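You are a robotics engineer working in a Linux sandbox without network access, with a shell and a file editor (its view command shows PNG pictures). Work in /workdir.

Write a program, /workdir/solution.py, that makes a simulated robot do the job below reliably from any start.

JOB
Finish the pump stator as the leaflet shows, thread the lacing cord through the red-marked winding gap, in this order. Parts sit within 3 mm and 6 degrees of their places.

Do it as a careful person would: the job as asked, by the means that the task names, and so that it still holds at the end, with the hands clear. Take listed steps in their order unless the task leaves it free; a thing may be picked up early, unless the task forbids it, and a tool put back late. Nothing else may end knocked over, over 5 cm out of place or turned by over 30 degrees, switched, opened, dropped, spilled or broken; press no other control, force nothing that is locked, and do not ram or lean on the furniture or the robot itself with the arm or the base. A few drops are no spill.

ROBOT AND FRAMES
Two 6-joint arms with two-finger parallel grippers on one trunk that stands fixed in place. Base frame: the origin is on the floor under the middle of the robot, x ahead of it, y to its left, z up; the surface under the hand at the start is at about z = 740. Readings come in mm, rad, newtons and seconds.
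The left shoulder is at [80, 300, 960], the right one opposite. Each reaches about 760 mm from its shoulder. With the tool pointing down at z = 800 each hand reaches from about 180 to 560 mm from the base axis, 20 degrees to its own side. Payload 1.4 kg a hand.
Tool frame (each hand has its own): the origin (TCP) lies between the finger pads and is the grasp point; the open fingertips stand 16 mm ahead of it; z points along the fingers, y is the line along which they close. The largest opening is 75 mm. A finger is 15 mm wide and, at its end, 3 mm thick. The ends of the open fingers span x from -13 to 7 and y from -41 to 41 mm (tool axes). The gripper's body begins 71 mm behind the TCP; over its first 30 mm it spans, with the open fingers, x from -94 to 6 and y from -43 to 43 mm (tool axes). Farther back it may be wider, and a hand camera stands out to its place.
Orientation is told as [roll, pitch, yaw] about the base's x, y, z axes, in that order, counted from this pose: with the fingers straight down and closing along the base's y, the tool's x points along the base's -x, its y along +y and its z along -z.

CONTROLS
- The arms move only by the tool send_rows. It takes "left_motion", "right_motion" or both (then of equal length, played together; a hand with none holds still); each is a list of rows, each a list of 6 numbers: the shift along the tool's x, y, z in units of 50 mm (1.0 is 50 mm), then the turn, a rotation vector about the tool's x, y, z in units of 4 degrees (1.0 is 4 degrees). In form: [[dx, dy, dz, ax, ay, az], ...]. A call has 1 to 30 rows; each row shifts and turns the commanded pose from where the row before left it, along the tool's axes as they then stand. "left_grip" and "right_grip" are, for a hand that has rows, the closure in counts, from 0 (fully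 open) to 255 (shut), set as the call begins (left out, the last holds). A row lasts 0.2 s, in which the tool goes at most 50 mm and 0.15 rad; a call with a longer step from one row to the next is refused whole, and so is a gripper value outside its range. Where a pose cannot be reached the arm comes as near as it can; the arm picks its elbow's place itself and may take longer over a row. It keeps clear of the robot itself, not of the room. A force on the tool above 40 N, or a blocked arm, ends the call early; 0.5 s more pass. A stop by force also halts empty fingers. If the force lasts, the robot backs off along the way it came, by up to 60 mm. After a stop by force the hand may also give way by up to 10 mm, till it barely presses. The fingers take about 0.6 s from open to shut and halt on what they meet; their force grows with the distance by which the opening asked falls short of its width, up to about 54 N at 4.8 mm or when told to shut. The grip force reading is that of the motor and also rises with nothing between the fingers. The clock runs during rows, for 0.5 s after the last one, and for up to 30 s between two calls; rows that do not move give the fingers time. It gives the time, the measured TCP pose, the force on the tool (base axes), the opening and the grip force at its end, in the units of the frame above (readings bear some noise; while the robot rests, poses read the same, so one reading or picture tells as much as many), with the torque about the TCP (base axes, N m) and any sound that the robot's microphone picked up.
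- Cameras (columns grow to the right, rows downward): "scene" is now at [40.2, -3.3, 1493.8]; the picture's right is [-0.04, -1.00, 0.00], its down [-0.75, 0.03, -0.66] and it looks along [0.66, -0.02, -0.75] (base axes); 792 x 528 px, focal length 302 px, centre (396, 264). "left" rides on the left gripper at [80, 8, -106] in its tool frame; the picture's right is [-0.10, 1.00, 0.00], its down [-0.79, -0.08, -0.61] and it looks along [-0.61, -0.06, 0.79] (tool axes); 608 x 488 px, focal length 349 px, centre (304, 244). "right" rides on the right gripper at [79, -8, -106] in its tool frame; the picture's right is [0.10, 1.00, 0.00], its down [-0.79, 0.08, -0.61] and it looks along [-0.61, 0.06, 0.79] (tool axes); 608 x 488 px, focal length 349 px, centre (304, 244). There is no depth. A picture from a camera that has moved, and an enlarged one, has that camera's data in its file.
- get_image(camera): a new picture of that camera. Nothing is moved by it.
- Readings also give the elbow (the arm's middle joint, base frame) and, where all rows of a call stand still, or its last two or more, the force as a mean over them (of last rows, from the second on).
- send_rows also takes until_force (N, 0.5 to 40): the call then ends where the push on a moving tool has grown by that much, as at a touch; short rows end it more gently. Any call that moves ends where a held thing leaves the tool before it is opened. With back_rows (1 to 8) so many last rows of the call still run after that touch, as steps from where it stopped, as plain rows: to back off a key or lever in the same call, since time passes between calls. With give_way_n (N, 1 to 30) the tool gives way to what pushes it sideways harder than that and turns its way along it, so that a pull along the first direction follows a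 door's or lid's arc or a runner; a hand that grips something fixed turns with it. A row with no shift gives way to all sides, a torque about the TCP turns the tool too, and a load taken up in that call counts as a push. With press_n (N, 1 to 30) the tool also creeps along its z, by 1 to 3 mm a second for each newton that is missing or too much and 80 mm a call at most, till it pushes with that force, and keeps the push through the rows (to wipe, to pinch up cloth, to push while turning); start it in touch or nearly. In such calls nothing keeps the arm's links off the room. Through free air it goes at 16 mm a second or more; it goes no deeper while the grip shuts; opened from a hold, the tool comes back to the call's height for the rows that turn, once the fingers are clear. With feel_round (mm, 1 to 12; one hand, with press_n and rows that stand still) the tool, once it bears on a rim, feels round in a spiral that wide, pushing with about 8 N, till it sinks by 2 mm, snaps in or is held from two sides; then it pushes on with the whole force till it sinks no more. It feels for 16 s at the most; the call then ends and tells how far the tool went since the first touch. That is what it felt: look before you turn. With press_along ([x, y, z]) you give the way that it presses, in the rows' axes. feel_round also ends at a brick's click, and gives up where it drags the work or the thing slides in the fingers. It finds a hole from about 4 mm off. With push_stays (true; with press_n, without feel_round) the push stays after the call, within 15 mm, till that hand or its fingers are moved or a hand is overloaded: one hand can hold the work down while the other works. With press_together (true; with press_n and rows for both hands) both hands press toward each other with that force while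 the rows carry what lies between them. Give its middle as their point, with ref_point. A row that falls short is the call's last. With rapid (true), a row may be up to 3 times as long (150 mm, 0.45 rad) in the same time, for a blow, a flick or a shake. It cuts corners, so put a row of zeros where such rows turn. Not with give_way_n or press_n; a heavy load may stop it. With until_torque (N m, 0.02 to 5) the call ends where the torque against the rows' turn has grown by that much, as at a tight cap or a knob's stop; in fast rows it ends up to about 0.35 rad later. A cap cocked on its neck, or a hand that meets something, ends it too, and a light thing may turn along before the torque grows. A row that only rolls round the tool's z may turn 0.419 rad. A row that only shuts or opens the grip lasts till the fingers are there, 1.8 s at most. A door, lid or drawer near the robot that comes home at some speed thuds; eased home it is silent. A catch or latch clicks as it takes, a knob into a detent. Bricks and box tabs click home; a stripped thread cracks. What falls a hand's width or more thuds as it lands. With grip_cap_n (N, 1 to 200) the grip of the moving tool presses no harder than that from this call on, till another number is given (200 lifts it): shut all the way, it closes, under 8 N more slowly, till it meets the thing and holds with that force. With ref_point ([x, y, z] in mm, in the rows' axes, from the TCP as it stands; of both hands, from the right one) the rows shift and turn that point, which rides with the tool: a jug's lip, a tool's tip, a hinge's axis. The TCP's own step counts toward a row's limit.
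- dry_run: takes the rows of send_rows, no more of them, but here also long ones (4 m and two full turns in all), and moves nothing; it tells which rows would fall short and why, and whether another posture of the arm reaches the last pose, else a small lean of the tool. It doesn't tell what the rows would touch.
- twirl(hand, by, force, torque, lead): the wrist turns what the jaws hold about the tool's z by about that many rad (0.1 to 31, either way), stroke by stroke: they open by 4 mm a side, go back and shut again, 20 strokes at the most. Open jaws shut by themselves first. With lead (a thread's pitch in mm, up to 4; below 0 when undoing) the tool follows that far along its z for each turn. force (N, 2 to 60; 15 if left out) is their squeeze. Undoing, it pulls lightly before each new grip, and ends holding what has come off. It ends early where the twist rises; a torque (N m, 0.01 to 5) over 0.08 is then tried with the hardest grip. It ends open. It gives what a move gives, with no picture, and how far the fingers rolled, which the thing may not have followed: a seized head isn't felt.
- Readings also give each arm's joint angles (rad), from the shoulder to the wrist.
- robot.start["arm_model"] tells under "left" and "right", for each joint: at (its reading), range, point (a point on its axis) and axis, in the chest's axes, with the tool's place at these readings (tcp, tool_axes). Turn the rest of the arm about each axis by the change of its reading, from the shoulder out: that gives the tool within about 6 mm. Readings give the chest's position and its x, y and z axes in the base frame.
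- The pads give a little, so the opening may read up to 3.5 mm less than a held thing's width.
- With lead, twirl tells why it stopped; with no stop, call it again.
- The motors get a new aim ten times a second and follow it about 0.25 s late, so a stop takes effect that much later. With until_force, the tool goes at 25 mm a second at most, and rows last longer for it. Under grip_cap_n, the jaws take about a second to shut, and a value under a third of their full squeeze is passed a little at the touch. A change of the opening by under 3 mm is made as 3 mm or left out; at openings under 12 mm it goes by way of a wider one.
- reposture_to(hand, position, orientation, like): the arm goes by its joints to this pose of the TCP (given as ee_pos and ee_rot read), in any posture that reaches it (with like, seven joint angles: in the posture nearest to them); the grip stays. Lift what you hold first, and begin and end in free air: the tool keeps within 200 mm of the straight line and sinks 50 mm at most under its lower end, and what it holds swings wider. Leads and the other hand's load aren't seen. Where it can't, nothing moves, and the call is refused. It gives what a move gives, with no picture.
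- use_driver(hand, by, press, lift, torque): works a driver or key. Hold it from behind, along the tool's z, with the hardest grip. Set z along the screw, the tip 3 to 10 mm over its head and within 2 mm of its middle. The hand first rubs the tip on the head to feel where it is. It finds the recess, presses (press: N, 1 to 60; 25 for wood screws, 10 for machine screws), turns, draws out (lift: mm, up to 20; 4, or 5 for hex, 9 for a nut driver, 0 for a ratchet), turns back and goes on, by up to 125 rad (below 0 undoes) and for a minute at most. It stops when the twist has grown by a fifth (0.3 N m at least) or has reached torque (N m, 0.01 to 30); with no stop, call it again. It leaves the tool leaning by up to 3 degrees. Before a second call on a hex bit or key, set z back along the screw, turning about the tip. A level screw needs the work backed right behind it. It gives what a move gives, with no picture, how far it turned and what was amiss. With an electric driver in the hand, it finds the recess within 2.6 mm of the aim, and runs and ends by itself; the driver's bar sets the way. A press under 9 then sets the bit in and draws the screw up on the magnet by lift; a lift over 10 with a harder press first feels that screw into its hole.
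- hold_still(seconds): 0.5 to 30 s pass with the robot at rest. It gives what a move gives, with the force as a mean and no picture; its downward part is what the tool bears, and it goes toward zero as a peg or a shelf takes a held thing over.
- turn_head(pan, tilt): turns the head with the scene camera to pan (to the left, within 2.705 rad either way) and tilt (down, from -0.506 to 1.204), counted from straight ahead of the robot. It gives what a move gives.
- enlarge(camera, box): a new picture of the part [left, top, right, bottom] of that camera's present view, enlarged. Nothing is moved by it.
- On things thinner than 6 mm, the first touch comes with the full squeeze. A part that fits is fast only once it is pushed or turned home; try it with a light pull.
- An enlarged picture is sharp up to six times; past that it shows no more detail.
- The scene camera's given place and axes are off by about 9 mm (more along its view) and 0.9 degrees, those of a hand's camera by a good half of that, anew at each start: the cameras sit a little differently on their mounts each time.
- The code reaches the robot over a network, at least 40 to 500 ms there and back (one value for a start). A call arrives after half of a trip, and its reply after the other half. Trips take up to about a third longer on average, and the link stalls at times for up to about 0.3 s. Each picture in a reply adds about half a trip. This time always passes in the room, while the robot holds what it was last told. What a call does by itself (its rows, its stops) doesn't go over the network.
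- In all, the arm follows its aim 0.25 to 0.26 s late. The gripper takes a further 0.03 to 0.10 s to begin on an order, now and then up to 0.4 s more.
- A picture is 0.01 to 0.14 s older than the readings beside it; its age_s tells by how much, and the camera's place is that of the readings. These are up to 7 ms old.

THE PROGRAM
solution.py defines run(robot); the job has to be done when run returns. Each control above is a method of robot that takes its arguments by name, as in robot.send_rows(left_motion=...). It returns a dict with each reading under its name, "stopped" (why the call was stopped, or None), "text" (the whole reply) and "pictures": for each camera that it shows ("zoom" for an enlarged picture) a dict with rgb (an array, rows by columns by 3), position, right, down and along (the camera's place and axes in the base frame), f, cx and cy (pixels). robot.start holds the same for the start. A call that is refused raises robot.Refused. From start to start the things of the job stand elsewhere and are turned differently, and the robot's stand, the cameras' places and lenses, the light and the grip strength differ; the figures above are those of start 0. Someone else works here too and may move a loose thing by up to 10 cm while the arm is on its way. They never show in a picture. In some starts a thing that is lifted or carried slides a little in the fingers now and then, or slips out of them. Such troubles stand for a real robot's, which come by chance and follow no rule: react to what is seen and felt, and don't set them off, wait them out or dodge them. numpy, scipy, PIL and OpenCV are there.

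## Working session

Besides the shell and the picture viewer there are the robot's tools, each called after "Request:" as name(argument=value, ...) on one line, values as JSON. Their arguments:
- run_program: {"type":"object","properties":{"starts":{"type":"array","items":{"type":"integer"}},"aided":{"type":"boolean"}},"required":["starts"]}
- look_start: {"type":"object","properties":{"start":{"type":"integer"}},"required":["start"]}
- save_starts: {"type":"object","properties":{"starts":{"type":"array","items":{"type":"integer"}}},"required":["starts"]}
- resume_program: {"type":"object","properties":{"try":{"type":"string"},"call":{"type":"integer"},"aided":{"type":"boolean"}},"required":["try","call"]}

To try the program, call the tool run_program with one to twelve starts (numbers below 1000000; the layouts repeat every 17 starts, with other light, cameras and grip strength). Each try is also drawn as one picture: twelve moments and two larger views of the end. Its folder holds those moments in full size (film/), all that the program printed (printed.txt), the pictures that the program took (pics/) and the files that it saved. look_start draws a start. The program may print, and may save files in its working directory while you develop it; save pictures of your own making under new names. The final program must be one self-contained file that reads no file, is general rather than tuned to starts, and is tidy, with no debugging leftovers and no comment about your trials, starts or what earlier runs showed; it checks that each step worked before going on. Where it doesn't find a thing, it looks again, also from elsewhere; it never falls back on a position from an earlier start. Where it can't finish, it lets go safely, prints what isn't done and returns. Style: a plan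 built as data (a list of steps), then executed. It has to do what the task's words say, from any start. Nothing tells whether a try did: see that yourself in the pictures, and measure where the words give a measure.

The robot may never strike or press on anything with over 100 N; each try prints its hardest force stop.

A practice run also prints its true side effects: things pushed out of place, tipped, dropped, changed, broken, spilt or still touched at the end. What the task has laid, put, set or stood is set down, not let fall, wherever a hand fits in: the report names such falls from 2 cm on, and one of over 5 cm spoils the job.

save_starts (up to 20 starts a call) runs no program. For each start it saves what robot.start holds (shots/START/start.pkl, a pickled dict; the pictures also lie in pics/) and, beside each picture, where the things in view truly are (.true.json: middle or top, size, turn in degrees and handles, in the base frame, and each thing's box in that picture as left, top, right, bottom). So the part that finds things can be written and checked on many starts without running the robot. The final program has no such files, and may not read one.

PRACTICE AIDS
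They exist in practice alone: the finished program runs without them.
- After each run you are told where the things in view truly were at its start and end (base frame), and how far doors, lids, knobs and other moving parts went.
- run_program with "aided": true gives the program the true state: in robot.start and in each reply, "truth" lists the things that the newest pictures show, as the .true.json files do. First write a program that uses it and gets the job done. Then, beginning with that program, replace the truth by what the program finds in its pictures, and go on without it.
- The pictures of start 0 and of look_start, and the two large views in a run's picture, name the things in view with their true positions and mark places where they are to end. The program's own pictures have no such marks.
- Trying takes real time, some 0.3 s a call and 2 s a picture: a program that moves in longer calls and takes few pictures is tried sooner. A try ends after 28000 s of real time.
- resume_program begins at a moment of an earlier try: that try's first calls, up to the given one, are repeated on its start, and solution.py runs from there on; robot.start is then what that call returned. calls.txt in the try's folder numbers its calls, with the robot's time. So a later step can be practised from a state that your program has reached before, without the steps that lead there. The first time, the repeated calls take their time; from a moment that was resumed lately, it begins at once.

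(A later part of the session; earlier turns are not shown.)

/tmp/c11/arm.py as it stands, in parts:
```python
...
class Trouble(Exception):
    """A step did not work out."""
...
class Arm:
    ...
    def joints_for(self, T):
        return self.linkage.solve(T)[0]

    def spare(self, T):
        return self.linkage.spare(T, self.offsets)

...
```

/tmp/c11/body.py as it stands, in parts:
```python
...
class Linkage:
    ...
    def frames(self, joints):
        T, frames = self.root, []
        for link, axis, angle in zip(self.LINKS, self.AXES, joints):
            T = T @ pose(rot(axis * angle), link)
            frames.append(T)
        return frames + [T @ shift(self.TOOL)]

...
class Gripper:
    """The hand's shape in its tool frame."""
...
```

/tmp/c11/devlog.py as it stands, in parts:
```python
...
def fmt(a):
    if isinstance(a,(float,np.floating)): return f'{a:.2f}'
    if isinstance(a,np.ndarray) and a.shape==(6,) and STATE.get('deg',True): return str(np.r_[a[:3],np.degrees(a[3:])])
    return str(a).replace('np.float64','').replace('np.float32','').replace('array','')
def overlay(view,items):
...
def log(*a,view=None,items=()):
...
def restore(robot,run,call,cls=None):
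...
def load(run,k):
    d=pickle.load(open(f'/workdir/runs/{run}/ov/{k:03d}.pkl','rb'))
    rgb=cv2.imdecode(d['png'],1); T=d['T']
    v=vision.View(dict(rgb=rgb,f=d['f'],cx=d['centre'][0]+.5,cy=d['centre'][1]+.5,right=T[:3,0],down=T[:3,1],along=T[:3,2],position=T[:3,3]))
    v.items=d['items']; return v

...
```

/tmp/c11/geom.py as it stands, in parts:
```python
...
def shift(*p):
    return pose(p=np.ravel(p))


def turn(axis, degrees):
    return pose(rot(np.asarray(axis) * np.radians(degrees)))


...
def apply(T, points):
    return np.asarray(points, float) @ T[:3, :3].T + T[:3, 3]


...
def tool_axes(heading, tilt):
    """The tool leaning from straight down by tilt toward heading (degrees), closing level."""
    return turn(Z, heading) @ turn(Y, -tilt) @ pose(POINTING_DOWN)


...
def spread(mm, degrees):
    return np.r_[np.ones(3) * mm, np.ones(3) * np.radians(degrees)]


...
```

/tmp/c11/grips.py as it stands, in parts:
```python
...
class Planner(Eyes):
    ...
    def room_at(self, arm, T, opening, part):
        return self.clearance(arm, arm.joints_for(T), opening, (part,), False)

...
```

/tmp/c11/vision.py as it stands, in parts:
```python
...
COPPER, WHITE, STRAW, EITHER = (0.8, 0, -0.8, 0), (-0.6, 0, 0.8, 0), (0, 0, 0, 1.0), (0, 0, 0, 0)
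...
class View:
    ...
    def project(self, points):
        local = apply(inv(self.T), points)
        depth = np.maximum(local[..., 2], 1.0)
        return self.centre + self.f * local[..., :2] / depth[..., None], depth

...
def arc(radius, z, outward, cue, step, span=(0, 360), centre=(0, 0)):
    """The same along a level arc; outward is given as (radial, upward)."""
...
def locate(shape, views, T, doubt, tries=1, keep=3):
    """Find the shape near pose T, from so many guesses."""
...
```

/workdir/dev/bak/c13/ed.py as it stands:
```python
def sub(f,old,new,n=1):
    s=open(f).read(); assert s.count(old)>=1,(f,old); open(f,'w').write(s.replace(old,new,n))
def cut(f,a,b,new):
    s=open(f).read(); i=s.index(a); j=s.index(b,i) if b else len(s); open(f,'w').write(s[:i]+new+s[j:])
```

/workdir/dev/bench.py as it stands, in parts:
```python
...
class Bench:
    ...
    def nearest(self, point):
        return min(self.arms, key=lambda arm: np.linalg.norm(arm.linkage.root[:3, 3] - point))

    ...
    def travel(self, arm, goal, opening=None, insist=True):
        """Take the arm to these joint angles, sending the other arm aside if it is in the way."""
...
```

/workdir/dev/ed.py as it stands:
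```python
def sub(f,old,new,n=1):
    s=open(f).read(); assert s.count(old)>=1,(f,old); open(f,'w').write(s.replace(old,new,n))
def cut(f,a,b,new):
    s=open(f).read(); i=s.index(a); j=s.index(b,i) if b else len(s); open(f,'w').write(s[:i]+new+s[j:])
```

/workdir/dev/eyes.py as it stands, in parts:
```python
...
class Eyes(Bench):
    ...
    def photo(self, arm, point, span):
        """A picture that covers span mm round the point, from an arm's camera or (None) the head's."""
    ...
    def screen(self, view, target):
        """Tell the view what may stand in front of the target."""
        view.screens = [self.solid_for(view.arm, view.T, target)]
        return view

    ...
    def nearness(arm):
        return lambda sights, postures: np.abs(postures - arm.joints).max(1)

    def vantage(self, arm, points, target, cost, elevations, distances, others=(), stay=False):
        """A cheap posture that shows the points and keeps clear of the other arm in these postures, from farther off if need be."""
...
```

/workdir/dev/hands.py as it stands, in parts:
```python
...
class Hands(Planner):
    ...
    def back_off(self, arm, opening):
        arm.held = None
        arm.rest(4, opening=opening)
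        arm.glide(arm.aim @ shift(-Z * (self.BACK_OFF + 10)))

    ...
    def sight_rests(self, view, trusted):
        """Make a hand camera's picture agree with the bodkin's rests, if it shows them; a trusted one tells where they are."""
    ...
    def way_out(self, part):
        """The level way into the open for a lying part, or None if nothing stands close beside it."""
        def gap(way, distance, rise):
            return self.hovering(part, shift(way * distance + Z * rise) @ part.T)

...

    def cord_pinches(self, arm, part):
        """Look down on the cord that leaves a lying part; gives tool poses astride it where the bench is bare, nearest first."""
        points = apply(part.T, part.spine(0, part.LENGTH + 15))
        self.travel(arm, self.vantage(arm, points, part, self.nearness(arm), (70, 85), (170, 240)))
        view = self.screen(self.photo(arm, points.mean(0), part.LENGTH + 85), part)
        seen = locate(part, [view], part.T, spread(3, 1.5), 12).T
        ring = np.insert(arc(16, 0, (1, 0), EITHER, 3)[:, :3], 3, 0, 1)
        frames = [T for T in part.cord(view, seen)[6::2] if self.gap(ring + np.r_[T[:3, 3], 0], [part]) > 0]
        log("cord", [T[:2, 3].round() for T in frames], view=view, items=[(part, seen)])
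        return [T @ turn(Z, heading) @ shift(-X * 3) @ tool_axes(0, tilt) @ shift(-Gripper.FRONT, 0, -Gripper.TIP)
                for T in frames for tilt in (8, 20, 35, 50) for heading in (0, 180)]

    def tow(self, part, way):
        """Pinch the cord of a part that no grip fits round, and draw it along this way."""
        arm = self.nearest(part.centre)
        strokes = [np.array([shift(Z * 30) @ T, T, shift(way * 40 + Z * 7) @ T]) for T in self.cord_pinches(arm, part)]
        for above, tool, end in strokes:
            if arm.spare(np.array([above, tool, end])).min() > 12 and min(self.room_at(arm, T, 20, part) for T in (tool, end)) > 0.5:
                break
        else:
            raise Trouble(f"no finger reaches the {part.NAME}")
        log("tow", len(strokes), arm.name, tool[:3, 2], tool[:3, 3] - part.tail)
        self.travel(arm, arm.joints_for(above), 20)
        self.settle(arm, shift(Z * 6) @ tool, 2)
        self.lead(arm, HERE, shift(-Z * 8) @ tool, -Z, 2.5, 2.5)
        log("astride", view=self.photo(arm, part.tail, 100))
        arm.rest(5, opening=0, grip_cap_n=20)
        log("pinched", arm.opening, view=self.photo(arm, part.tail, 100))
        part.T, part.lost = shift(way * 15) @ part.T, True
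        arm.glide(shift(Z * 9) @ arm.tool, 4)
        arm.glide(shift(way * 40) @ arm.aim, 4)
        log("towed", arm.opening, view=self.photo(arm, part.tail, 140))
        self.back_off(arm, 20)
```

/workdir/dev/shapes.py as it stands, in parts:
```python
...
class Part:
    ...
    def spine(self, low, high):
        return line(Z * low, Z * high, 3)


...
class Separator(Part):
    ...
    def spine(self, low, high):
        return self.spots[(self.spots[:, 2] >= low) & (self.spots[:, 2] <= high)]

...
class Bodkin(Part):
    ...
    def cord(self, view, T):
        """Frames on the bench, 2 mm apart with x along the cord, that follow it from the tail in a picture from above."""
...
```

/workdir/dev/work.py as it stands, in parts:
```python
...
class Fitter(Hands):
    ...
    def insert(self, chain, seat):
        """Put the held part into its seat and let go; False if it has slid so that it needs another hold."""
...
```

Request:
run_program(starts=[169,186,203,220,237,254], aided=true)

```text
start 169: the program ran to its end; ended at 234 s after 59 calls; force stops 0; side effects: none; picture: runs/040_start169/film.png
truly, at the start (base frame, mm): slot wedge middle [446.0, 465.0, 779.0], turned -90.0 degrees; slot wedge middle [446.0, 429.0, 779.0], turned -90.0 degrees; slot wedge middle [446.0, 393.0, 779.0], turned -90.0 degrees; slot wedge middle [446.0, 357.0, 779.0], turned -90.0 degrees; slot wedge middle [446.0, 321.0, 779.0], turned -90.0 degrees; slot wedge middle [446.0, 285.0, 779.0], turned -90.0 degrees; phase separator middle [425.0, -100.0, 766.0], turned -90.0 degrees; phase separator middle [425.0, -148.0, 766.0], turned -90.0 degrees; phase separator middle [425.0, -196.0, 766.0], turned -90.0 degrees; red lead sleeve middle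 [425.0, -282.0, 782.0], turned -90.0 degrees; yellow lead sleeve middle [425.0, -319.0, 782.0], turned -90.0 degrees; blue lead sleeve middle [425.0, -245.0, 782.0], turned -90.0 degrees; lacing cord middle [406.0, 47.0, 772.0]; red-marked winding gap top [454.0, 104.0, 843.0], turned -45.0 degrees; lacing bodkin middle [443.0, -6.0, 742.0], turned -90.0 degrees; yellow patch lead middle [400.0, 649.0, 743.0]
truly, at the end (base frame, mm): slot wedge middle [446.0, 465.0, 779.0], turned -90.0 degrees; slot wedge middle [446.0, 429.0, 779.0], turned -90.0 degrees; slot wedge middle [446.0, 393.0, 779.0], turned -90.0 degrees; slot wedge middle [446.0, 357.0, 779.0], turned -90.0 degrees; slot wedge middle [446.0, 321.0, 779.0], turned -90.0 degrees; slot wedge middle [446.0, 285.0, 779.0], turned -90.0 degrees; phase separator middle [425.0, -100.0, 766.0], turned -90.0 degrees; phase separator middle [425.0, -148.0, 766.0], turned -90.0 degrees; phase separator middle [425.0, -196.0, 766.0], turned -90.0 degrees; red lead sleeve middle [425.0, -282.0, 782.0], turned -90.0 degrees; yellow lead sleeve middle [425.0, -319.0, 782.0], turned -90.0 degrees; blue lead sleeve middle [425.0, -245.0, 782.0], turned -90.0 degrees; lacing cord middle [406.0, 47.0, 772.0]; red-marked winding gap top [454.0, 104.0, 843.0], turned -45.0 degrees; yellow patch lead middle [400.0, 649.0, 743.0]; blue patch lead middle [500.0, 649.0, 743.0]
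gave up bodkin in the marked gap no finger reaches the lacing bodkin

start 186: the program ran to its end; ended at 231 s after 57 calls; force stops 0; side effects: none; picture: runs/040_start186/film.png
truly, at the start (base frame, mm): slot wedge middle [446.0, 465.0, 779.0], turned -90.0 degrees; slot wedge middle [446.0, 429.0, 779.0], turned -90.0 degrees; slot wedge middle [446.0, 393.0, 779.0], turned -90.0 degrees; slot wedge middle [446.0, 357.0, 779.0], turned -90.0 degrees; slot wedge middle [446.0, 321.0, 779.0], turned -90.0 degrees; slot wedge middle [446.0, 285.0, 779.0], turned -90.0 degrees; phase separator middle [425.0, -100.0, 766.0], turned -90.0 degrees; phase separator middle [425.0, -148.0, 766.0], turned -90.0 degrees; phase separator middle [425.0, -196.0, 766.0], turned -90.0 degrees; red lead sleeve middle [425.0, -282.0, 782.0], turned -90.0 degrees; yellow lead sleeve middle [425.0, -319.0, 782.0], turned -90.0 degrees; blue lead sleeve middle [425.0, -245.0, 782.0], turned -90.0 degrees; lacing cord middle [406.0, 47.0, 772.0]; red-marked winding gap top [454.0, 104.0, 843.0], turned -45.0 degrees; lacing bodkin middle [443.0, -6.0, 742.0], turned -90.0 degrees; blue patch lead middle [500.0, 649.0, 743.0]
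truly, at the end (base frame, mm): slot wedge middle [446.0, 465.0, 779.0], turned -90.0 degrees; slot wedge middle [446.0, 429.0, 779.0], turned -90.0 degrees; slot wedge middle [446.0, 393.0, 779.0], turned -90.0 degrees; slot wedge middle [446.0, 357.0, 779.0], turned -90.0 degrees; slot wedge middle [446.0, 321.0, 779.0], turned -90.0 degrees; slot wedge middle [446.0, 285.0, 779.0], turned -90.0 degrees; phase separator middle [425.0, -100.0, 766.0], turned -90.0 degrees; phase separator middle [425.0, -148.0, 766.0], turned -90.0 degrees; phase separator middle [425.0, -196.0, 766.0], turned -90.0 degrees; red lead sleeve middle [425.0, -282.0, 782.0], turned -90.0 degrees; yellow lead sleeve middle [425.0, -319.0, 782.0], turned -90.0 degrees; blue lead sleeve middle [425.0, -245.0, 782.0], turned -90.0 degrees; lacing cord middle [406.0, 47.0, 772.0]; red-marked winding gap top [454.0, 104.0, 843.0], turned -45.0 degrees; yellow patch lead middle [400.0, 649.0, 743.0]; blue patch lead middle [500.0, 649.0, 743.0]
gave up bodkin in the marked gap no finger reaches the lacing bodkin

start 203: the program ran to its end; ended at 237 s after 58 calls; force stops 0; side effects: none; picture: runs/040_start203/film.png
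truly, at the start (base frame, mm): slot wedge middle [446.0, 465.0, 779.0], turned -90.0 degrees; slot wedge middle [446.0, 429.0, 779.0], turned -90.0 degrees; slot wedge middle [446.0, 393.0, 779.0], turned -90.0 degrees; slot wedge middle [446.0, 357.0, 779.0], turned -90.0 degrees; slot wedge middle [446.0, 321.0, 779.0], turned -90.0 degrees; slot wedge middle [446.0, 285.0, 779.0], turned -90.0 degrees; phase separator middle [425.0, -100.0, 766.0], turned -90.0 degrees; phase separator middle [425.0, -148.0, 766.0], turned -90.0 degrees; phase separator middle [425.0, -196.0, 766.0], turned -90.0 degrees; red lead sleeve middle [425.0, -282.0, 782.0], turned -90.0 degrees; yellow lead sleeve middle [425.0, -319.0, 782.0], turned -90.0 degrees; blue lead sleeve middle [425.0, -245.0, 782.0], turned -90.0 degrees; lacing cord middle [406.0, 47.0, 772.0]; red-marked winding gap top [454.0, 104.0, 843.0], turned -45.0 degrees; lacing bodkin middle [443.0, -6.0, 742.0], turned -90.0 degrees; pump stator leaflet middle [758.0, 133.0, 873.0], turned -85.0 degrees
truly, at the end (base frame, mm): slot wedge middle [446.0, 465.0, 779.0], turned -90.0 degrees; slot wedge middle [446.0, 429.0, 779.0], turned -90.0 degrees; slot wedge middle [446.0, 393.0, 779.0], turned -90.0 degrees; slot wedge middle [446.0, 357.0, 779.0], turned -90.0 degrees; slot wedge middle [446.0, 321.0, 779.0], turned -90.0 degrees; slot wedge middle [446.0, 285.0, 779.0], turned -90.0 degrees; phase separator middle [425.0, -100.0, 766.0], turned -90.0 degrees; phase separator middle [425.0, -148.0, 766.0], turned -90.0 degrees; phase separator middle [425.0, -196.0, 766.0], turned -90.0 degrees; red lead sleeve middle [425.0, -282.0, 782.0], turned -90.0 degrees; yellow lead sleeve middle [425.0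, -319.0, 782.0], turned -90.0 degrees; blue lead sleeve middle [425.0, -245.0, 782.0], turned -90.0 degrees; lacing cord middle [406.0, 47.0, 772.0]; red-marked winding gap top [454.0, 104.0, 843.0], turned -45.0 degrees; yellow patch lead middle [400.0, 649.0, 743.0]; blue patch lead middle [500.0, 649.0, 743.0]
gave up bodkin in the marked gap no finger reaches the lacing bodkin

start 220: the program ran to its end; ended at 234 s after 58 calls; force stops 0; side effects: none; picture: runs/040_start220/film.png
truly, at the start (base frame, mm): slot wedge middle [446.0, 465.0, 779.0], turned -90.0 degrees; slot wedge middle [446.0, 429.0, 779.0], turned -90.0 degrees; slot wedge middle [446.0, 393.0, 779.0], turned -90.0 degrees; slot wedge middle [446.0, 357.0, 779.0], turned -90.0 degrees; slot wedge middle [446.0, 321.0, 779.0], turned -90.0 degrees; slot wedge middle [446.0, 285.0, 779.0], turned -90.0 degrees; phase separator middle [425.0, -100.0, 766.0], turned -90.0 degrees; phase separator middle [425.0, -148.0, 766.0], turned -90.0 degrees; phase separator middle [425.0, -196.0, 766.0], turned -90.0 degrees; red lead sleeve middle [425.0, -282.0, 782.0], turned -90.0 degrees; yellow lead sleeve middle [425.0, -319.0, 782.0], turned -90.0 degrees; blue lead sleeve middle [425.0, -245.0, 782.0], turned -90.0 degrees; lacing cord middle [406.0, 47.0, 772.0]; red-marked winding gap top [454.0, 104.0, 843.0], turned -45.0 degrees; lacing bodkin middle [443.0, -6.0, 742.0], turned -90.0 degrees; pump stator leaflet middle [758.0, 133.0, 873.0], turned -85.0 degrees
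truly, at the end (base frame, mm): slot wedge middle [446.0, 465.0, 779.0], turned -90.0 degrees; slot wedge middle [446.0, 429.0, 779.0], turned -90.0 degrees; slot wedge middle [446.0, 393.0, 779.0], turned -90.0 degrees; slot wedge middle [446.0, 357.0, 779.0], turned -90.0 degrees; slot wedge middle [446.0, 321.0, 779.0], turned -90.0 degrees; slot wedge middle [446.0, 285.0, 779.0], turned -90.0 degrees; phase separator middle [425.0, -100.0, 766.0], turned -90.0 degrees; phase separator middle [425.0, -148.0, 766.0], turned -90.0 degrees; phase separator middle [425.0, -196.0, 766.0], turned -90.0 degrees; red lead sleeve middle [425.0, -282.0, 782.0], turned -90.0 degrees; yellow lead sleeve middle [425.0, -319.0, 782.0], turned -90.0 degrees; blue lead sleeve middle [425.0, -245.0, 782.0], turned -90.0 degrees; lacing cord middle [406.0, 47.0, 772.0]; red-marked winding gap top [454.0, 104.0, 843.0], turned -45.0 degrees; yellow patch lead middle [400.0, 649.0, 743.0]; blue patch lead middle [500.0, 649.0, 743.0]
gave up bodkin in the marked gap no finger reaches the lacing bodkin

start 237: the program ran to its end; ended at 237 s after 73 calls; force stops 0; side effects: none; picture: runs/040_start237/film.png
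truly, at the start (base frame, mm): slot wedge middle [446.0, 465.0, 779.0], turned -90.0 degrees; slot wedge middle [446.0, 429.0, 779.0], turned -90.0 degrees; slot wedge middle [446.0, 393.0, 779.0], turned -90.0 degrees; slot wedge middle [446.0, 357.0, 779.0], turned -90.0 degrees; slot wedge middle [446.0, 321.0, 779.0], turned -90.0 degrees; slot wedge middle [446.0, 285.0, 779.0], turned -90.0 degrees; phase separator middle [425.0, -100.0, 766.0], turned -90.0 degrees; phase separator middle [425.0, -148.0, 766.0], turned -90.0 degrees; phase separator middle [425.0, -196.0, 766.0], turned -90.0 degrees; red lead sleeve middle [425.0, -282.0, 782.0], turned -90.0 degrees; yellow lead sleeve middle [425.0, -319.0, 782.0], turned -90.0 degrees; blue lead sleeve middle [425.0, -245.0, 782.0], turned -90.0 degrees; lacing cord middle [406.0, 47.0, 772.0]; red-marked winding gap top [454.0, 104.0, 843.0], turned -45.0 degrees; lacing bodkin middle [443.0, -6.0, 742.0], turned -90.0 degrees; yellow patch lead middle [400.0, 649.0, 743.0]
truly, at the end (base frame, mm): slot wedge middle [446.0, 465.0, 779.0], turned -90.0 degrees; slot wedge middle [446.0, 429.0, 779.0], turned -90.0 degrees; slot wedge middle [446.0, 393.0, 779.0], turned -90.0 degrees; slot wedge middle [446.0, 357.0, 779.0], turned -90.0 degrees; slot wedge middle [446.0, 321.0, 779.0], turned -90.0 degrees; slot wedge middle [446.0, 285.0, 779.0], turned -90.0 degrees; phase separator middle [425.0, -100.0, 766.0], turned -90.0 degrees; phase separator middle [425.0, -148.0, 766.0], turned -90.0 degrees; phase separator middle [425.0, -196.0, 766.0], turned -90.0 degrees; red lead sleeve middle [425.0, -282.0, 782.0], turned -90.0 degrees; yellow lead sleeve middle [425.0, -319.0, 782.0], turned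 -90.0 degrees; blue lead sleeve middle [425.0, -245.0, 782.0], turned -90.0 degrees; lacing cord middle [406.0, 47.0, 772.0]; red-marked winding gap top [454.0, 104.0, 843.0], turned -45.0 degrees; yellow patch lead middle [400.0, 649.0, 743.0]; blue patch lead middle [500.0, 649.0, 743.0]
gave up bodkin in the marked gap no finger reaches the lacing bodkin

start 254: the program ran to its end; ended at 228 s after 56 calls; force stops 0; side effects: none; picture: runs/040_start254/film.png
truly, at the start (base frame, mm): slot wedge middle [446.0, 465.0, 779.0], turned -90.0 degrees; slot wedge middle [446.0, 429.0, 779.0], turned -90.0 degrees; slot wedge middle [446.0, 393.0, 779.0], turned -90.0 degrees; slot wedge middle [446.0, 357.0, 779.0], turned -90.0 degrees; slot wedge middle [446.0, 321.0, 779.0], turned -90.0 degrees; slot wedge middle [446.0, 285.0, 779.0], turned -90.0 degrees; phase separator middle [425.0, -100.0, 766.0], turned -90.0 degrees; phase separator middle [425.0, -148.0, 766.0], turned -90.0 degrees; phase separator middle [425.0, -196.0, 766.0], turned -90.0 degrees; red lead sleeve middle [425.0, -282.0, 782.0], turned -90.0 degrees; yellow lead sleeve middle [425.0, -319.0, 782.0], turned -90.0 degrees; blue lead sleeve middle [425.0, -245.0, 782.0], turned -90.0 degrees; lacing cord middle [406.0, 47.0, 772.0]; red-marked winding gap top [454.0, 104.0, 843.0], turned -45.0 degrees; lacing bodkin middle [443.0, -6.0, 742.0], turned -90.0 degrees; blue patch lead middle [500.0, 649.0, 743.0]
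truly, at the end (base frame, mm): slot wedge middle [446.0, 465.0, 779.0], turned -90.0 degrees; slot wedge middle [446.0, 429.0, 779.0], turned -90.0 degrees; slot wedge middle [446.0, 393.0, 779.0], turned -90.0 degrees; slot wedge middle [446.0, 357.0, 779.0], turned -90.0 degrees; slot wedge middle [446.0, 321.0, 779.0], turned -90.0 degrees; slot wedge middle [446.0, 285.0, 779.0], turned -90.0 degrees; phase separator middle [425.0, -100.0, 766.0], turned -90.0 degrees; phase separator middle [425.0, -148.0, 766.0], turned -90.0 degrees; phase separator middle [425.0, -196.0, 766.0], turned -90.0 degrees; red lead sleeve middle [425.0, -282.0, 782.0], turned -90.0 degrees; yellow lead sleeve middle [425.0, -319.0, 782.0], turned -90.0 degrees; blue lead sleeve middle [425.0, -245.0, 782.0], turned -90.0 degrees; lacing cord middle [406.0, 47.0, 772.0]; red-marked winding gap top [454.0, 104.0, 843.0], turned -45.0 degrees; yellow patch lead middle [400.0, 649.0, 743.0]; blue patch lead middle [500.0, 649.0, 743.0]
gave up bodkin in the marked gap no finger reaches the lacing bodkin
```

```bash
cd /workdir; grep -E " cord " runs/040_start{169,186,203}/log.txt | cut -c1-250 | head -8; grep CHECKP runs/040_start169/log.txt | sed -n 6,8p
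```

```text
runs/040_start169/log.txt:  310 c41 t160 cord [] [ov17]
runs/040_start169/log.txt:  345 c44 t174 cord [] [ov19]
runs/040_start169/log.txt:  383 c47 t188 cord [] [ov21]
runs/040_start169/log.txt:  422 c50 t201 cord [] [ov23]
runs/040_start169/log.txt:  455 c53 t215 cord [] [ov25]
runs/040_start169/log.txt:  480 c56 t228 cord [] [ov27]
runs/040_start186/log.txt:  275 c39 t152 cord [] [ov17]
runs/040_start186/log.txt:  313 c42 t168 cord [] [ov19]
   92 c32 t90 CHECKPOINT 32 step 17 
  159 c37 t117 CHECKPOINT 37 step 18 
  311 c42 t160 CHECKPOINT 42 trouble 
```

```bash
cd /workdir/dev; cat > t1.py <<'EOF'
import devlog,pickle,sys
devlog.STATE['offline']=True
from job import *
ims=[]
for run,cp,k in (('040_start169',42,17),('040_start169',42,19),('040_start186',None,17)):
    import os
    cp=cp or max(int(f[:-4]) for f in os.listdir(f'/workdir/runs/{run}/cp'))
    job=devlog.restore(None,run,cp,Job); v=devlog.load(run,k); p=job.parts[-1]
    fr=p.cord(v,v.items[0][1])
    ring = np.insert(arc(16, 0, (1, 0), EITHER, 3)[:, :3], 3, 0, 1)
    print([(T[:3,3].round(),round(job.gap(ring+np.r_[T[:3,3],0],[p]),1)) for T in fr[::4]], job.racks[Separator][-4:-2])
    im=v.rgb.copy()
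    for T in fr: cv2.circle(im,tuple(int(a) for a in v.project(T[:3,3])[0]),2,(255,0,0),-1)
    ims.append(im[:,:,::-1])
cv2.imwrite('/tmp/mo.png',np.hstack(ims))
EOF
./py t1.py | sed 's/array//g; s/np.float64//g' | cut -c1-420
```

```text
[(([ -55., -179.,  -93.]), (-1.5)), (([ -55., -187.,  -93.]), (-1.5)), (([ -58., -195.,  -93.]), (-1.5)), (([ -64., -199.,  -93.]), (-1.5)), (([ -72., -200.,  -93.]), (-1.5)), (([ -80., -199.,  -93.]), (-1.5))] [(([ -71.17, -217.41,  -85.  ]), ([25,  7, 10])), (([ -71.17, -166.41,  -93.  ]), ([14, 44,  2]))]
[(([ -54., -179.,  -94.]), (-1.5)), (([ -55., -187.,  -94.]), (-1.5)), (([ -57., -194.,  -94.]), (-1.5)), (([ -64., -199.,  -94.]), (-1.5)), (([ -72., -200.,  -94.]), (-1.5)), (([ -80., -199.,  -94.]), (-1.5))] [(([ -71.17, -217.41,  -85.  ]), ([25,  7, 10])), (([ -71.17, -166.41,  -93.  ]), ([14, 44,  2]))]
[(([ -55., -179.,  -94.]), (-1.5)), (([ -55., -187.,  -94.]), (-1.5)), (([ -58., -194.,  -94.]), (-1.5)), (([ -64., -199.,  -94.]), (-1.5)), (([ -72., -200.,  -94.]), (-1.5)), (([ -80., -198.,  -94.]), (-1.5))] [(([ -73.53, -218.71,  -85.  ]), ([25,  7, 10])), (([ -73.53, -167.71,  -93.  ]), ([14, 44,  2]))]
```

View /tmp/mo.png

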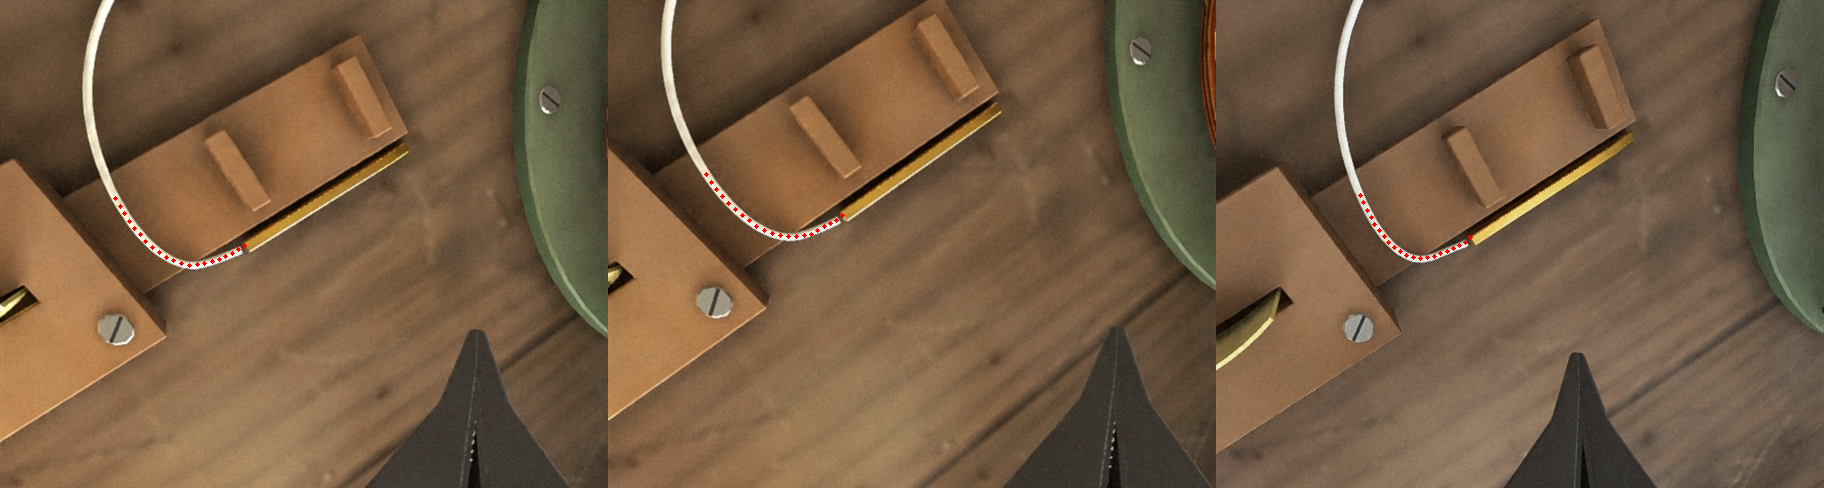

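```bash
cd /workdir/dev; cat > e_.py <<'EOF'
from ed import *
cut('hands.py','    def cord_pinches','        log("tow"','''    def cord_pinches(self, arm, part):
        """Look down on the cord that leaves a lying part; gives tool poses astride it, those nearest to the part first."""
        points = apply(part.T, part.spine(0, part.LENGTH + 15))
        self.travel(arm, self.vantage(arm, points, part, self.nearness(arm), (70, 85), (170, 240)))
        view = self.photo(arm, points.mean(0), part.LENGTH + 85)
        self.sight_rests(view, True)
        seen = locate(part, [self.screen(view, part)], part.T, spread(3, 1.5), 12).T
        log("cord", view=view, items=[(part, seen)])
        for T in part.cord(view, seen)[6:]:
            rise = next(rise for rise in itertools.count() if self.gap(np.r_[T[:3, 3] + Z * rise, 0][None], [part]) > -0.6)
            for tilt, heading in itertools.product((8, 20, 35), (0, 180)):
                corner = shift(-3, 0, rise + 2 * (rise > 0))
                yield T @ turn(Z, heading) @ corner @ tool_axes(0, tilt) @ shift(-Gripper.FRONT, 0, -Gripper.TIP)

    def tow(self, part, way):
        """Pinch the cord of a part that no grip fits round, and draw it along this way."""
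        arm = self.nearest(part.centre)
        for tool in self.cord_pinches(arm, part):
            stroke = np.array([shift(Z * 30) @ tool, tool, shift(way * 40 + Z * 9) @ tool])
            if arm.spare(stroke).min() > 12 and all(self.room_at(arm, T, 19, part) > 0.5 for T in stroke):
                break
        else:
            raise Trouble(f"no finger reaches the {part.NAME}")
''')
sub('hands.py','log("tow", len(strokes),','log("tow",')
sub('hands.py','arm.joints_for(above), 20)','arm.joints_for(stroke[0]), 14)')
sub('hands.py','self.back_off(arm, 20)','self.back_off(arm, 14)')
EOF
./py e_.py; rm e_.py
cat > t1.py <<'EOF'
import devlog,pickle,sys,os
devlog.STATE['offline']=True
from job import *
for run,k in (('040_start169',17),('040_start186',17),('040_start203',17)):
    cp=max(int(f[:-4]) for f in os.listdir(f'/workdir/runs/{run}/cp'))
    job=devlog.restore(None,run,cp,Job); v=devlog.load(run,k); p=job.parts[-1]; arm=job.arms[1]; v.arm=arm
    job.travel=lambda *a,**k:None; job.vantage=lambda *a,**k:None; job.photo=lambda *a:v
    way=job.way_out(p); n=0
    for i,tool in enumerate(job.cord_pinches(arm,p)):
        stroke = np.array([shift(Z * 30) @ tool, tool, shift(way * 40 + Z * 9) @ tool])
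        sp=arm.spare(stroke).min()
        if sp>12 and min(job.room_at(arm, T, 19, p) for T in stroke)>0.5:
            n+=1
            if n<6: print(i,apply(tool,(7,0,16)),tool[:3,2],round(sp),[round(job.room_at(arm, T, 19, p),1) for T in stroke])
    print(n,job.racks[Separator][-3][0])
EOF
./py t1.py | sed 's/array//g; s/np.float64//g' | cut -c1-200
```

```text
    1 c57 t0 rests 0.80 144 [-0.87  1.24  0.59 -0.02 -0.02  0.38] 
    1 c57 t0 cord 
0 [ -72.03 -165.16  -93.  ]
    2 c55 t0 rests 0.84 163 [ 1.07  2.74  0.58 -0.14 -0.07  0.21] 
    3 c55 t0 cord 
0 [ -72.45 -164.97  -93.  ]
    4 c56 t0 rests 0.81 156 [ 1.33  3.91  1.65 -0.21 -0.02  0.21] 
    4 c56 t0 cord 
0 [ -71.4  -164.57  -93.  ]
```

```bash
cd /workdir/dev; cat > e_.py <<'EOF'
from ed import *
cut('hands.py','        for T in part.cord(view, seen)[6:]:','    def tow','''        frames = np.array(part.cord(view, seen))
        for k in range(6, len(frames)):
            stretch = np.insert(frames[k - 3:k + 4, :3, 3], 3, 1.2, 1)
            rise = next(rise for rise in itertools.count() if self.gap(stretch + (0, 0, rise, 0), [part]) > 0)
            for tilt, heading in itertools.product((8, 20, 35), (0, 180)):
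                yield frames[k] @ turn(Z, heading) @ shift(-2, 0, rise) @ tool_axes(0, tilt) @ shift(-Gripper.FRONT, 0, -Gripper.TIP)

''')
EOF
./py e_.py; rm e_.py;./py t1.py | sed 's/array//g; s/np.float64//g' | cut -c1-200
```

```text
    1 c57 t0 rests 0.80 144 [-0.87  1.24  0.59 -0.02 -0.02  0.38] 
    1 c57 t0 cord 
3 [ -56.88 -193.29  -89.5 ] [ 0.09  0.33 -0.94] 66 [(20.2), (1.5), (14.5)]
5 [ -56.88 -193.29  -89.5 ] [ 0.14  0.56 -0.82] 111 [(20.2), (1.5), (14.5)]
9 [ -58.04 -194.99  -89.5 ] [ 0.14  0.31 -0.94] 72 [(17.9), (1.5), (14.5)]
13 [ -59.48 -196.47  -89.5 ] [ 0.08  0.11 -0.99] 28 [(16.4), (1.5), (14.5)]
4 [ -72.03 -165.16  -93.  ]
    2 c55 t0 rests 0.84 163 [ 1.07  2.74  0.58 -0.14 -0.07  0.21] 
    3 c55 t0 cord 
3 [ -57.01 -192.68  -89.5 ] [ 0.09  0.33 -0.94] 66 [(20.5), (1.5), (14.5)]
5 [ -57.01 -192.68  -89.5 ] [ 0.14  0.55 -0.82] 111 [(20.5), (1.5), (14.5)]
7 [ -57.85 -194.51  -89.5 ] [ 0.05  0.13 -0.99] 28 [(18.6), (0.7), (14.5)]
9 [ -57.85 -194.51  -89.5 ] [ 0.11  0.32 -0.94] 70 [(18.6), (1.5), (14.5)]
13 [ -58.84 -196.26  -89.5 ] [ 0.06  0.13 -0.99] 29 [(17.2), (1.5), (14.5)]
6 [ -72.45 -164.97  -93.  ]
    4 c56 t0 rests 0.81 156 [ 1.33  3.91  1.65 -0.21 -0.02  0.21] 
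    4 c56 t0 cord 
3 [ -56.81 -192.98  -89.5 ] [ 0.12  0.32 -0.94] 70 [(19.1), (1.5), (14.5)]
5 [ -56.81 -192.98  -89.5 ] [ 0.2   0.54 -0.82] 120 [(19.1), (1.1), (14.5)]
9 [ -58.13 -194.55  -89.5 ] [ 0.17  0.3  -0.94] 76 [(17.2), (1.5), (14.5)]
13 [ -59.97 -195.64  -89.5 ] [ 0.1   0.1  -0.99] 29 [(16.0), (0.7), (14.5)]
4 [ -71.4  -164.57  -93.  ]
```

Request:
run_program(starts=[169,186,203,220], aided=true)

```text
start 169: the program ran to its end; ended at 400 s after 146 calls; force stops 0; side effects: none; picture: runs/041_start169/film.png
truly, at the start (base frame, mm): slot wedge middle [446.0, 465.0, 779.0], turned -90.0 degrees; slot wedge middle [446.0, 429.0, 779.0], turned -90.0 degrees; slot wedge middle [446.0, 393.0, 779.0], turned -90.0 degrees; slot wedge middle [446.0, 357.0, 779.0], turned -90.0 degrees; slot wedge middle [446.0, 321.0, 779.0], turned -90.0 degrees; slot wedge middle [446.0, 285.0, 779.0], turned -90.0 degrees; phase separator middle [425.0, -100.0, 766.0], turned -90.0 degrees; phase separator middle [425.0, -148.0, 766.0], turned -90.0 degrees; phase separator middle [425.0, -196.0, 766.0], turned -90.0 degrees; red lead sleeve middle [425.0, -282.0, 782.0], turned -90.0 degrees; yellow lead sleeve middle [425.0, -319.0, 782.0], turned -90.0 degrees; blue lead sleeve middle [425.0, -245.0, 782.0], turned -90.0 degrees; lacing cord middle [406.0, 47.0, 772.0]; red-marked winding gap top [454.0, 104.0, 843.0], turned -45.0 degrees; lacing bodkin middle [443.0, -6.0, 742.0], turned -90.0 degrees; yellow patch lead middle [400.0, 649.0, 743.0]
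truly, at the end (base frame, mm): slot wedge middle [446.0, 465.0, 779.0], turned -90.0 degrees; slot wedge middle [446.0, 429.0, 779.0], turned -90.0 degrees; slot wedge middle [446.0, 393.0, 779.0], turned -90.0 degrees; slot wedge middle [446.0, 357.0, 779.0], turned -90.0 degrees; slot wedge middle [446.0, 321.0, 779.0], turned -90.0 degrees; slot wedge middle [446.0, 285.0, 779.0], turned -90.0 degrees; phase separator middle [425.0, -100.0, 766.0], turned -90.0 degrees; phase separator middle [425.0, -148.0, 766.0], turned -90.0 degrees; phase separator middle [425.0, -196.0, 766.0], turned -90.0 degrees; lacing cord middle [407.0, 76.0, 790.0]; red-marked winding gap top [454.0, 104.0, 843.0], turned -45.0 degrees; lacing bodkin middle [450.0, 101.0, 837.0], turned -135.0 degrees; pump stator leaflet middle [758.0, 133.0, 873.0], turned -85.0 degrees; yellow patch lead middle [400.0, 649.0, 743.0]; blue patch lead middle [500.0, 649.0, 743.0]

start 186: the program ran to its end; ended at 243 s after 58 calls; force stops 0; side effects: none; picture: runs/041_start186/film.png
truly, at the start (base frame, mm): slot wedge middle [446.0, 465.0, 779.0], turned -90.0 degrees; slot wedge middle [446.0, 429.0, 779.0], turned -90.0 degrees; slot wedge middle [446.0, 393.0, 779.0], turned -90.0 degrees; slot wedge middle [446.0, 357.0, 779.0], turned -90.0 degrees; slot wedge middle [446.0, 321.0, 779.0], turned -90.0 degrees; slot wedge middle [446.0, 285.0, 779.0], turned -90.0 degrees; phase separator middle [425.0, -100.0, 766.0], turned -90.0 degrees; phase separator middle [425.0, -148.0, 766.0], turned -90.0 degrees; phase separator middle [425.0, -196.0, 766.0], turned -90.0 degrees; red lead sleeve middle [425.0, -282.0, 782.0], turned -90.0 degrees; yellow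 lead sleeve middle [425.0, -319.0, 782.0], turned -90.0 degrees; blue lead sleeve middle [425.0, -245.0, 782.0], turned -90.0 degrees; lacing cord middle [406.0, 47.0, 772.0]; red-marked winding gap top [454.0, 104.0, 843.0], turned -45.0 degrees; lacing bodkin middle [443.0, -6.0, 742.0], turned -90.0 degrees; blue patch lead middle [500.0, 649.0, 743.0]
truly, at the end (base frame, mm): slot wedge middle [446.0, 465.0, 779.0], turned -90.0 degrees; slot wedge middle [446.0, 429.0, 779.0], turned -90.0 degrees; slot wedge middle [446.0, 393.0, 779.0], turned -90.0 degrees; slot wedge middle [446.0, 357.0, 779.0], turned -90.0 degrees; slot wedge middle [446.0, 321.0, 779.0], turned -90.0 degrees; slot wedge middle [446.0, 285.0, 779.0], turned -90.0 degrees; phase separator middle [425.0, -100.0, 766.0], turned -90.0 degrees; phase separator middle [425.0, -148.0, 766.0], turned -90.0 degrees; phase separator middle [425.0, -196.0, 766.0], turned -90.0 degrees; red lead sleeve middle [425.0, -282.0, 782.0], turned -90.0 degrees; yellow lead sleeve middle [425.0, -319.0, 782.0], turned -90.0 degrees; blue lead sleeve middle [425.0, -245.0, 782.0], turned -90.0 degrees; lacing cord middle [406.0, 47.0, 772.0]; red-marked winding gap top [454.0, 104.0, 843.0], turned -45.0 degrees; yellow patch lead middle [400.0, 649.0, 743.0]; blue patch lead middle [500.0, 649.0, 743.0]
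gave up bodkin in the marked gap no finger reaches the lacing bodkin

start 203: the program ran to its end; ended at 394 s after 133 calls; force stops 0; side effects: none; picture: runs/041_start203/film.png
truly, at the start (base frame, mm): slot wedge middle [446.0, 465.0, 779.0], turned -90.0 degrees; slot wedge middle [446.0, 429.0, 779.0], turned -90.0 degrees; slot wedge middle [446.0, 393.0, 779.0], turned -90.0 degrees; slot wedge middle [446.0, 357.0, 779.0], turned -90.0 degrees; slot wedge middle [446.0, 321.0, 779.0], turned -90.0 degrees; slot wedge middle [446.0, 285.0, 779.0], turned -90.0 degrees; phase separator middle [425.0, -100.0, 766.0], turned -90.0 degrees; phase separator middle [425.0, -148.0, 766.0], turned -90.0 degrees; phase separator middle [425.0, -196.0, 766.0], turned -90.0 degrees; red lead sleeve middle [425.0, -282.0, 782.0], turned -90.0 degrees; yellow lead sleeve middle [425.0, -319.0, 782.0], turned -90.0 degrees; blue lead sleeve middle [425.0, -245.0, 782.0], turned -90.0 degrees; lacing cord middle [406.0, 47.0, 772.0]; red-marked winding gap top [454.0, 104.0, 843.0], turned -45.0 degrees; lacing bodkin middle [443.0, -6.0, 742.0], turned -90.0 degrees; pump stator leaflet middle [758.0, 133.0, 873.0], turned -85.0 degrees
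truly, at the end (base frame, mm): slot wedge middle [446.0, 465.0, 779.0], turned -90.0 degrees; slot wedge middle [446.0, 429.0, 779.0], turned -90.0 degrees; slot wedge middle [446.0, 393.0, 779.0], turned -90.0 degrees; slot wedge middle [446.0, 357.0, 779.0], turned -90.0 degrees; slot wedge middle [446.0, 321.0, 779.0], turned -90.0 degrees; slot wedge middle [446.0, 285.0, 779.0], turned -90.0 degrees; phase separator middle [425.0, -100.0, 766.0], turned -90.0 degrees; phase separator middle [425.0, -148.0, 766.0], turned -90.0 degrees; phase separator middle [425.0, -196.0, 766.0], turned -90.0 degrees; blue lead sleeve middle [425.0, -245.0, 782.0], turned -90.0 degrees; lacing cord middle [405.0, 83.0, 795.0]; red-marked winding gap top [454.0, 104.0, 843.0], turned -45.0 degrees; lacing bodkin middle [449.0, 100.0, 837.0], turned -135.0 degrees; pump stator leaflet middle [758.0, 133.0, 873.0], turned -85.0 degrees; yellow patch lead middle [400.0, 649.0, 743.0]; blue patch lead middle [500.0, 649.0, 743.0]

start 220: the program ran to its end; ended at 291 s after 105 calls; force stops 0; side effects: none; picture: runs/041_start220/film.png
truly, at the start (base frame, mm): slot wedge middle [446.0, 465.0, 779.0], turned -90.0 degrees; slot wedge middle [446.0, 429.0, 779.0], turned -90.0 degrees; slot wedge middle [446.0, 393.0, 779.0], turned -90.0 degrees; slot wedge middle [446.0, 357.0, 779.0], turned -90.0 degrees; slot wedge middle [446.0, 321.0, 779.0], turned -90.0 degrees; slot wedge middle [446.0, 285.0, 779.0], turned -90.0 degrees; phase separator middle [425.0, -100.0, 766.0], turned -90.0 degrees; phase separator middle [425.0, -148.0, 766.0], turned -90.0 degrees; phase separator middle [425.0, -196.0, 766.0], turned -90.0 degrees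; red lead sleeve middle [425.0, -282.0, 782.0], turned -90.0 degrees; yellow lead sleeve middle [425.0, -319.0, 782.0], turned -90.0 degrees; blue lead sleeve middle [425.0, -245.0, 782.0], turned -90.0 degrees; lacing cord middle [406.0, 47.0, 772.0]; red-marked winding gap top [454.0, 104.0, 843.0], turned -45.0 degrees; lacing bodkin middle [443.0, -6.0, 742.0], turned -90.0 degrees; pump stator leaflet middle [758.0, 133.0, 873.0], turned -85.0 degrees
truly, at the end (base frame, mm): slot wedge middle [446.0, 465.0, 779.0], turned -90.0 degrees; slot wedge middle [446.0, 429.0, 779.0], turned -90.0 degrees; slot wedge middle [446.0, 393.0, 779.0], turned -90.0 degrees; slot wedge middle [446.0, 357.0, 779.0], turned -90.0 degrees; slot wedge middle [446.0, 321.0, 779.0], turned -90.0 degrees; slot wedge middle [446.0, 285.0, 779.0], turned -90.0 degrees; phase separator middle [425.0, -100.0, 766.0], turned -90.0 degrees; phase separator middle [425.0, -148.0, 766.0], turned -90.0 degrees; phase separator middle [425.0, -196.0, 766.0], turned -90.0 degrees; lacing cord middle [411.0, 73.0, 790.0]; red-marked winding gap top [454.0, 104.0, 843.0], turned -45.0 degrees; lacing bodkin middle [449.0, 102.0, 837.0], turned -135.0 degrees; pump stator leaflet middle [758.0, 133.0, 873.0], turned -85.0 degrees; yellow patch lead middle [400.0, 649.0, 743.0]; blue patch lead middle [500.0, 649.0, 743.0]
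```

```bash
cd /workdir; rm -rf runs/03[6-9]_*/{ov,pics} runs/040_*/{ov,pics}; for r in runs/041_*; do echo $r; grep -E " tow|astride|pinched|TRUTH lac|TROUBLE|chain" $r/log.txt | cut -c1-130 | head -14; done
```

```text
runs/041_start169
  126 c37 t115 TRUTH lacing bodkin [ -52. -151.  -93.] t90 y-90 
  230 c41 t158 tow right [ 0.11  0.32 -0.94] [ -3.31 -10.91  20.41] 
  239 c50 t173 astride [ov19]
  248 c52 t180 pinched 0.00 [ov20]
  253 c55 t185 towed 0.00 [ov21]
  289 c63 t212 TRUTH lacing bodkin [ -43. -151.  -92.] t90 y-110 
  304 c63 t212 chain 40.07 [('right', 182), ('left', 66)] 15.00 
  385 c99 t305 TRUTH lacing bodkin [  -9. -163.  -93.] t90 y-111 
  395 c99 t305 chain 13.25 [('right', 150)] 18.00 
  427 c111 t341 chain 7.03 [('right', 204)] 18.00 
runs/041_start186
  109 c35 t108 TRUTH lacing bodkin [ -52. -151.  -93.] t90 y-90 
  223 c40 t154 TROUBLE no finger reaches the lacing bodkin Traceback (most recent call last):
    chain = self.plan_for(seat)
  File "/workdir/dev/hands.py", line 309, in tow
  243 c43 t168 TROUBLE no finger reaches the lacing bodkin Traceback (most recent call last):
    chain = self.plan_for(seat)
  File "/workdir/dev/hands.py", line 309, in tow
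  266 c46 t183 TROUBLE no finger reaches the lacing bodkin Traceback (most recent call last):
    chain = self.plan_for(seat)
  File "/workdir/dev/hands.py", line 309, in tow
  290 c49 t198 TROUBLE no finger reaches the lacing bodkin Traceback (most recent call last):
    chain = self.plan_for(seat)
  File "/workdir/dev/hands.py", line 309, in tow
  316 c52 t214 TROUBLE no finger reaches the lacing bodkin Traceback (most recent call last):
runs/041_start203
  112 c36 t112 TRUTH lacing bodkin [ -52. -151.  -93.] t90 y-90 
  221 c39 t154 tow right [ 0.04  0.13 -0.99] [-0.91 -6.29 19.81] 
  232 c48 t171 astride [ov19]
  235 c50 t174 pinched 0.00 [ov20]
  239 c53 t180 towed 0.00 [ov21]
  275 c61 t210 TRUTH lacing bodkin [ -53. -149.  -93.] t90 y-90 
  312 c65 t242 tow right [ 0.01  0.14 -0.99] [ 0.22 -9.44 19.77] 
  321 c72 t256 astride [ov29]
  325 c74 t258 pinched 0.40 [ov30]
  334 c77 t264 towed 0.40 [ov31]
  361 c85 t290 TRUTH lacing bodkin [ -38. -156.  -93.] t90 y-57 
  371 c85 t290 chain 14.76 [('right', 150)] 18.00 
  398 c97 t326 chain 6.00 [('right', 204)] 18.00 
runs/041_start220
  123 c36 t109 TRUTH lacing bodkin [ -52. -151.  -93.] t90 y-90 
  219 c38 t142 tow right [ 0.02  0.14 -0.99] [-1.57 -8.67 19.78] 
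  228 c46 t156 astride [ov19]
  238 c48 t163 pinched 0.00 [ov20]
  246 c51 t169 towed 0.00 [ov21]
  279 c59 t196 TRUTH lacing bodkin [ -36. -156.  -93.] t90 y-55 
  296 c59 t196 chain 15.26 [('right', 150)] 18.00 
  322 c69 t228 chain 6.05 [('right', 204)] 18.00 
```

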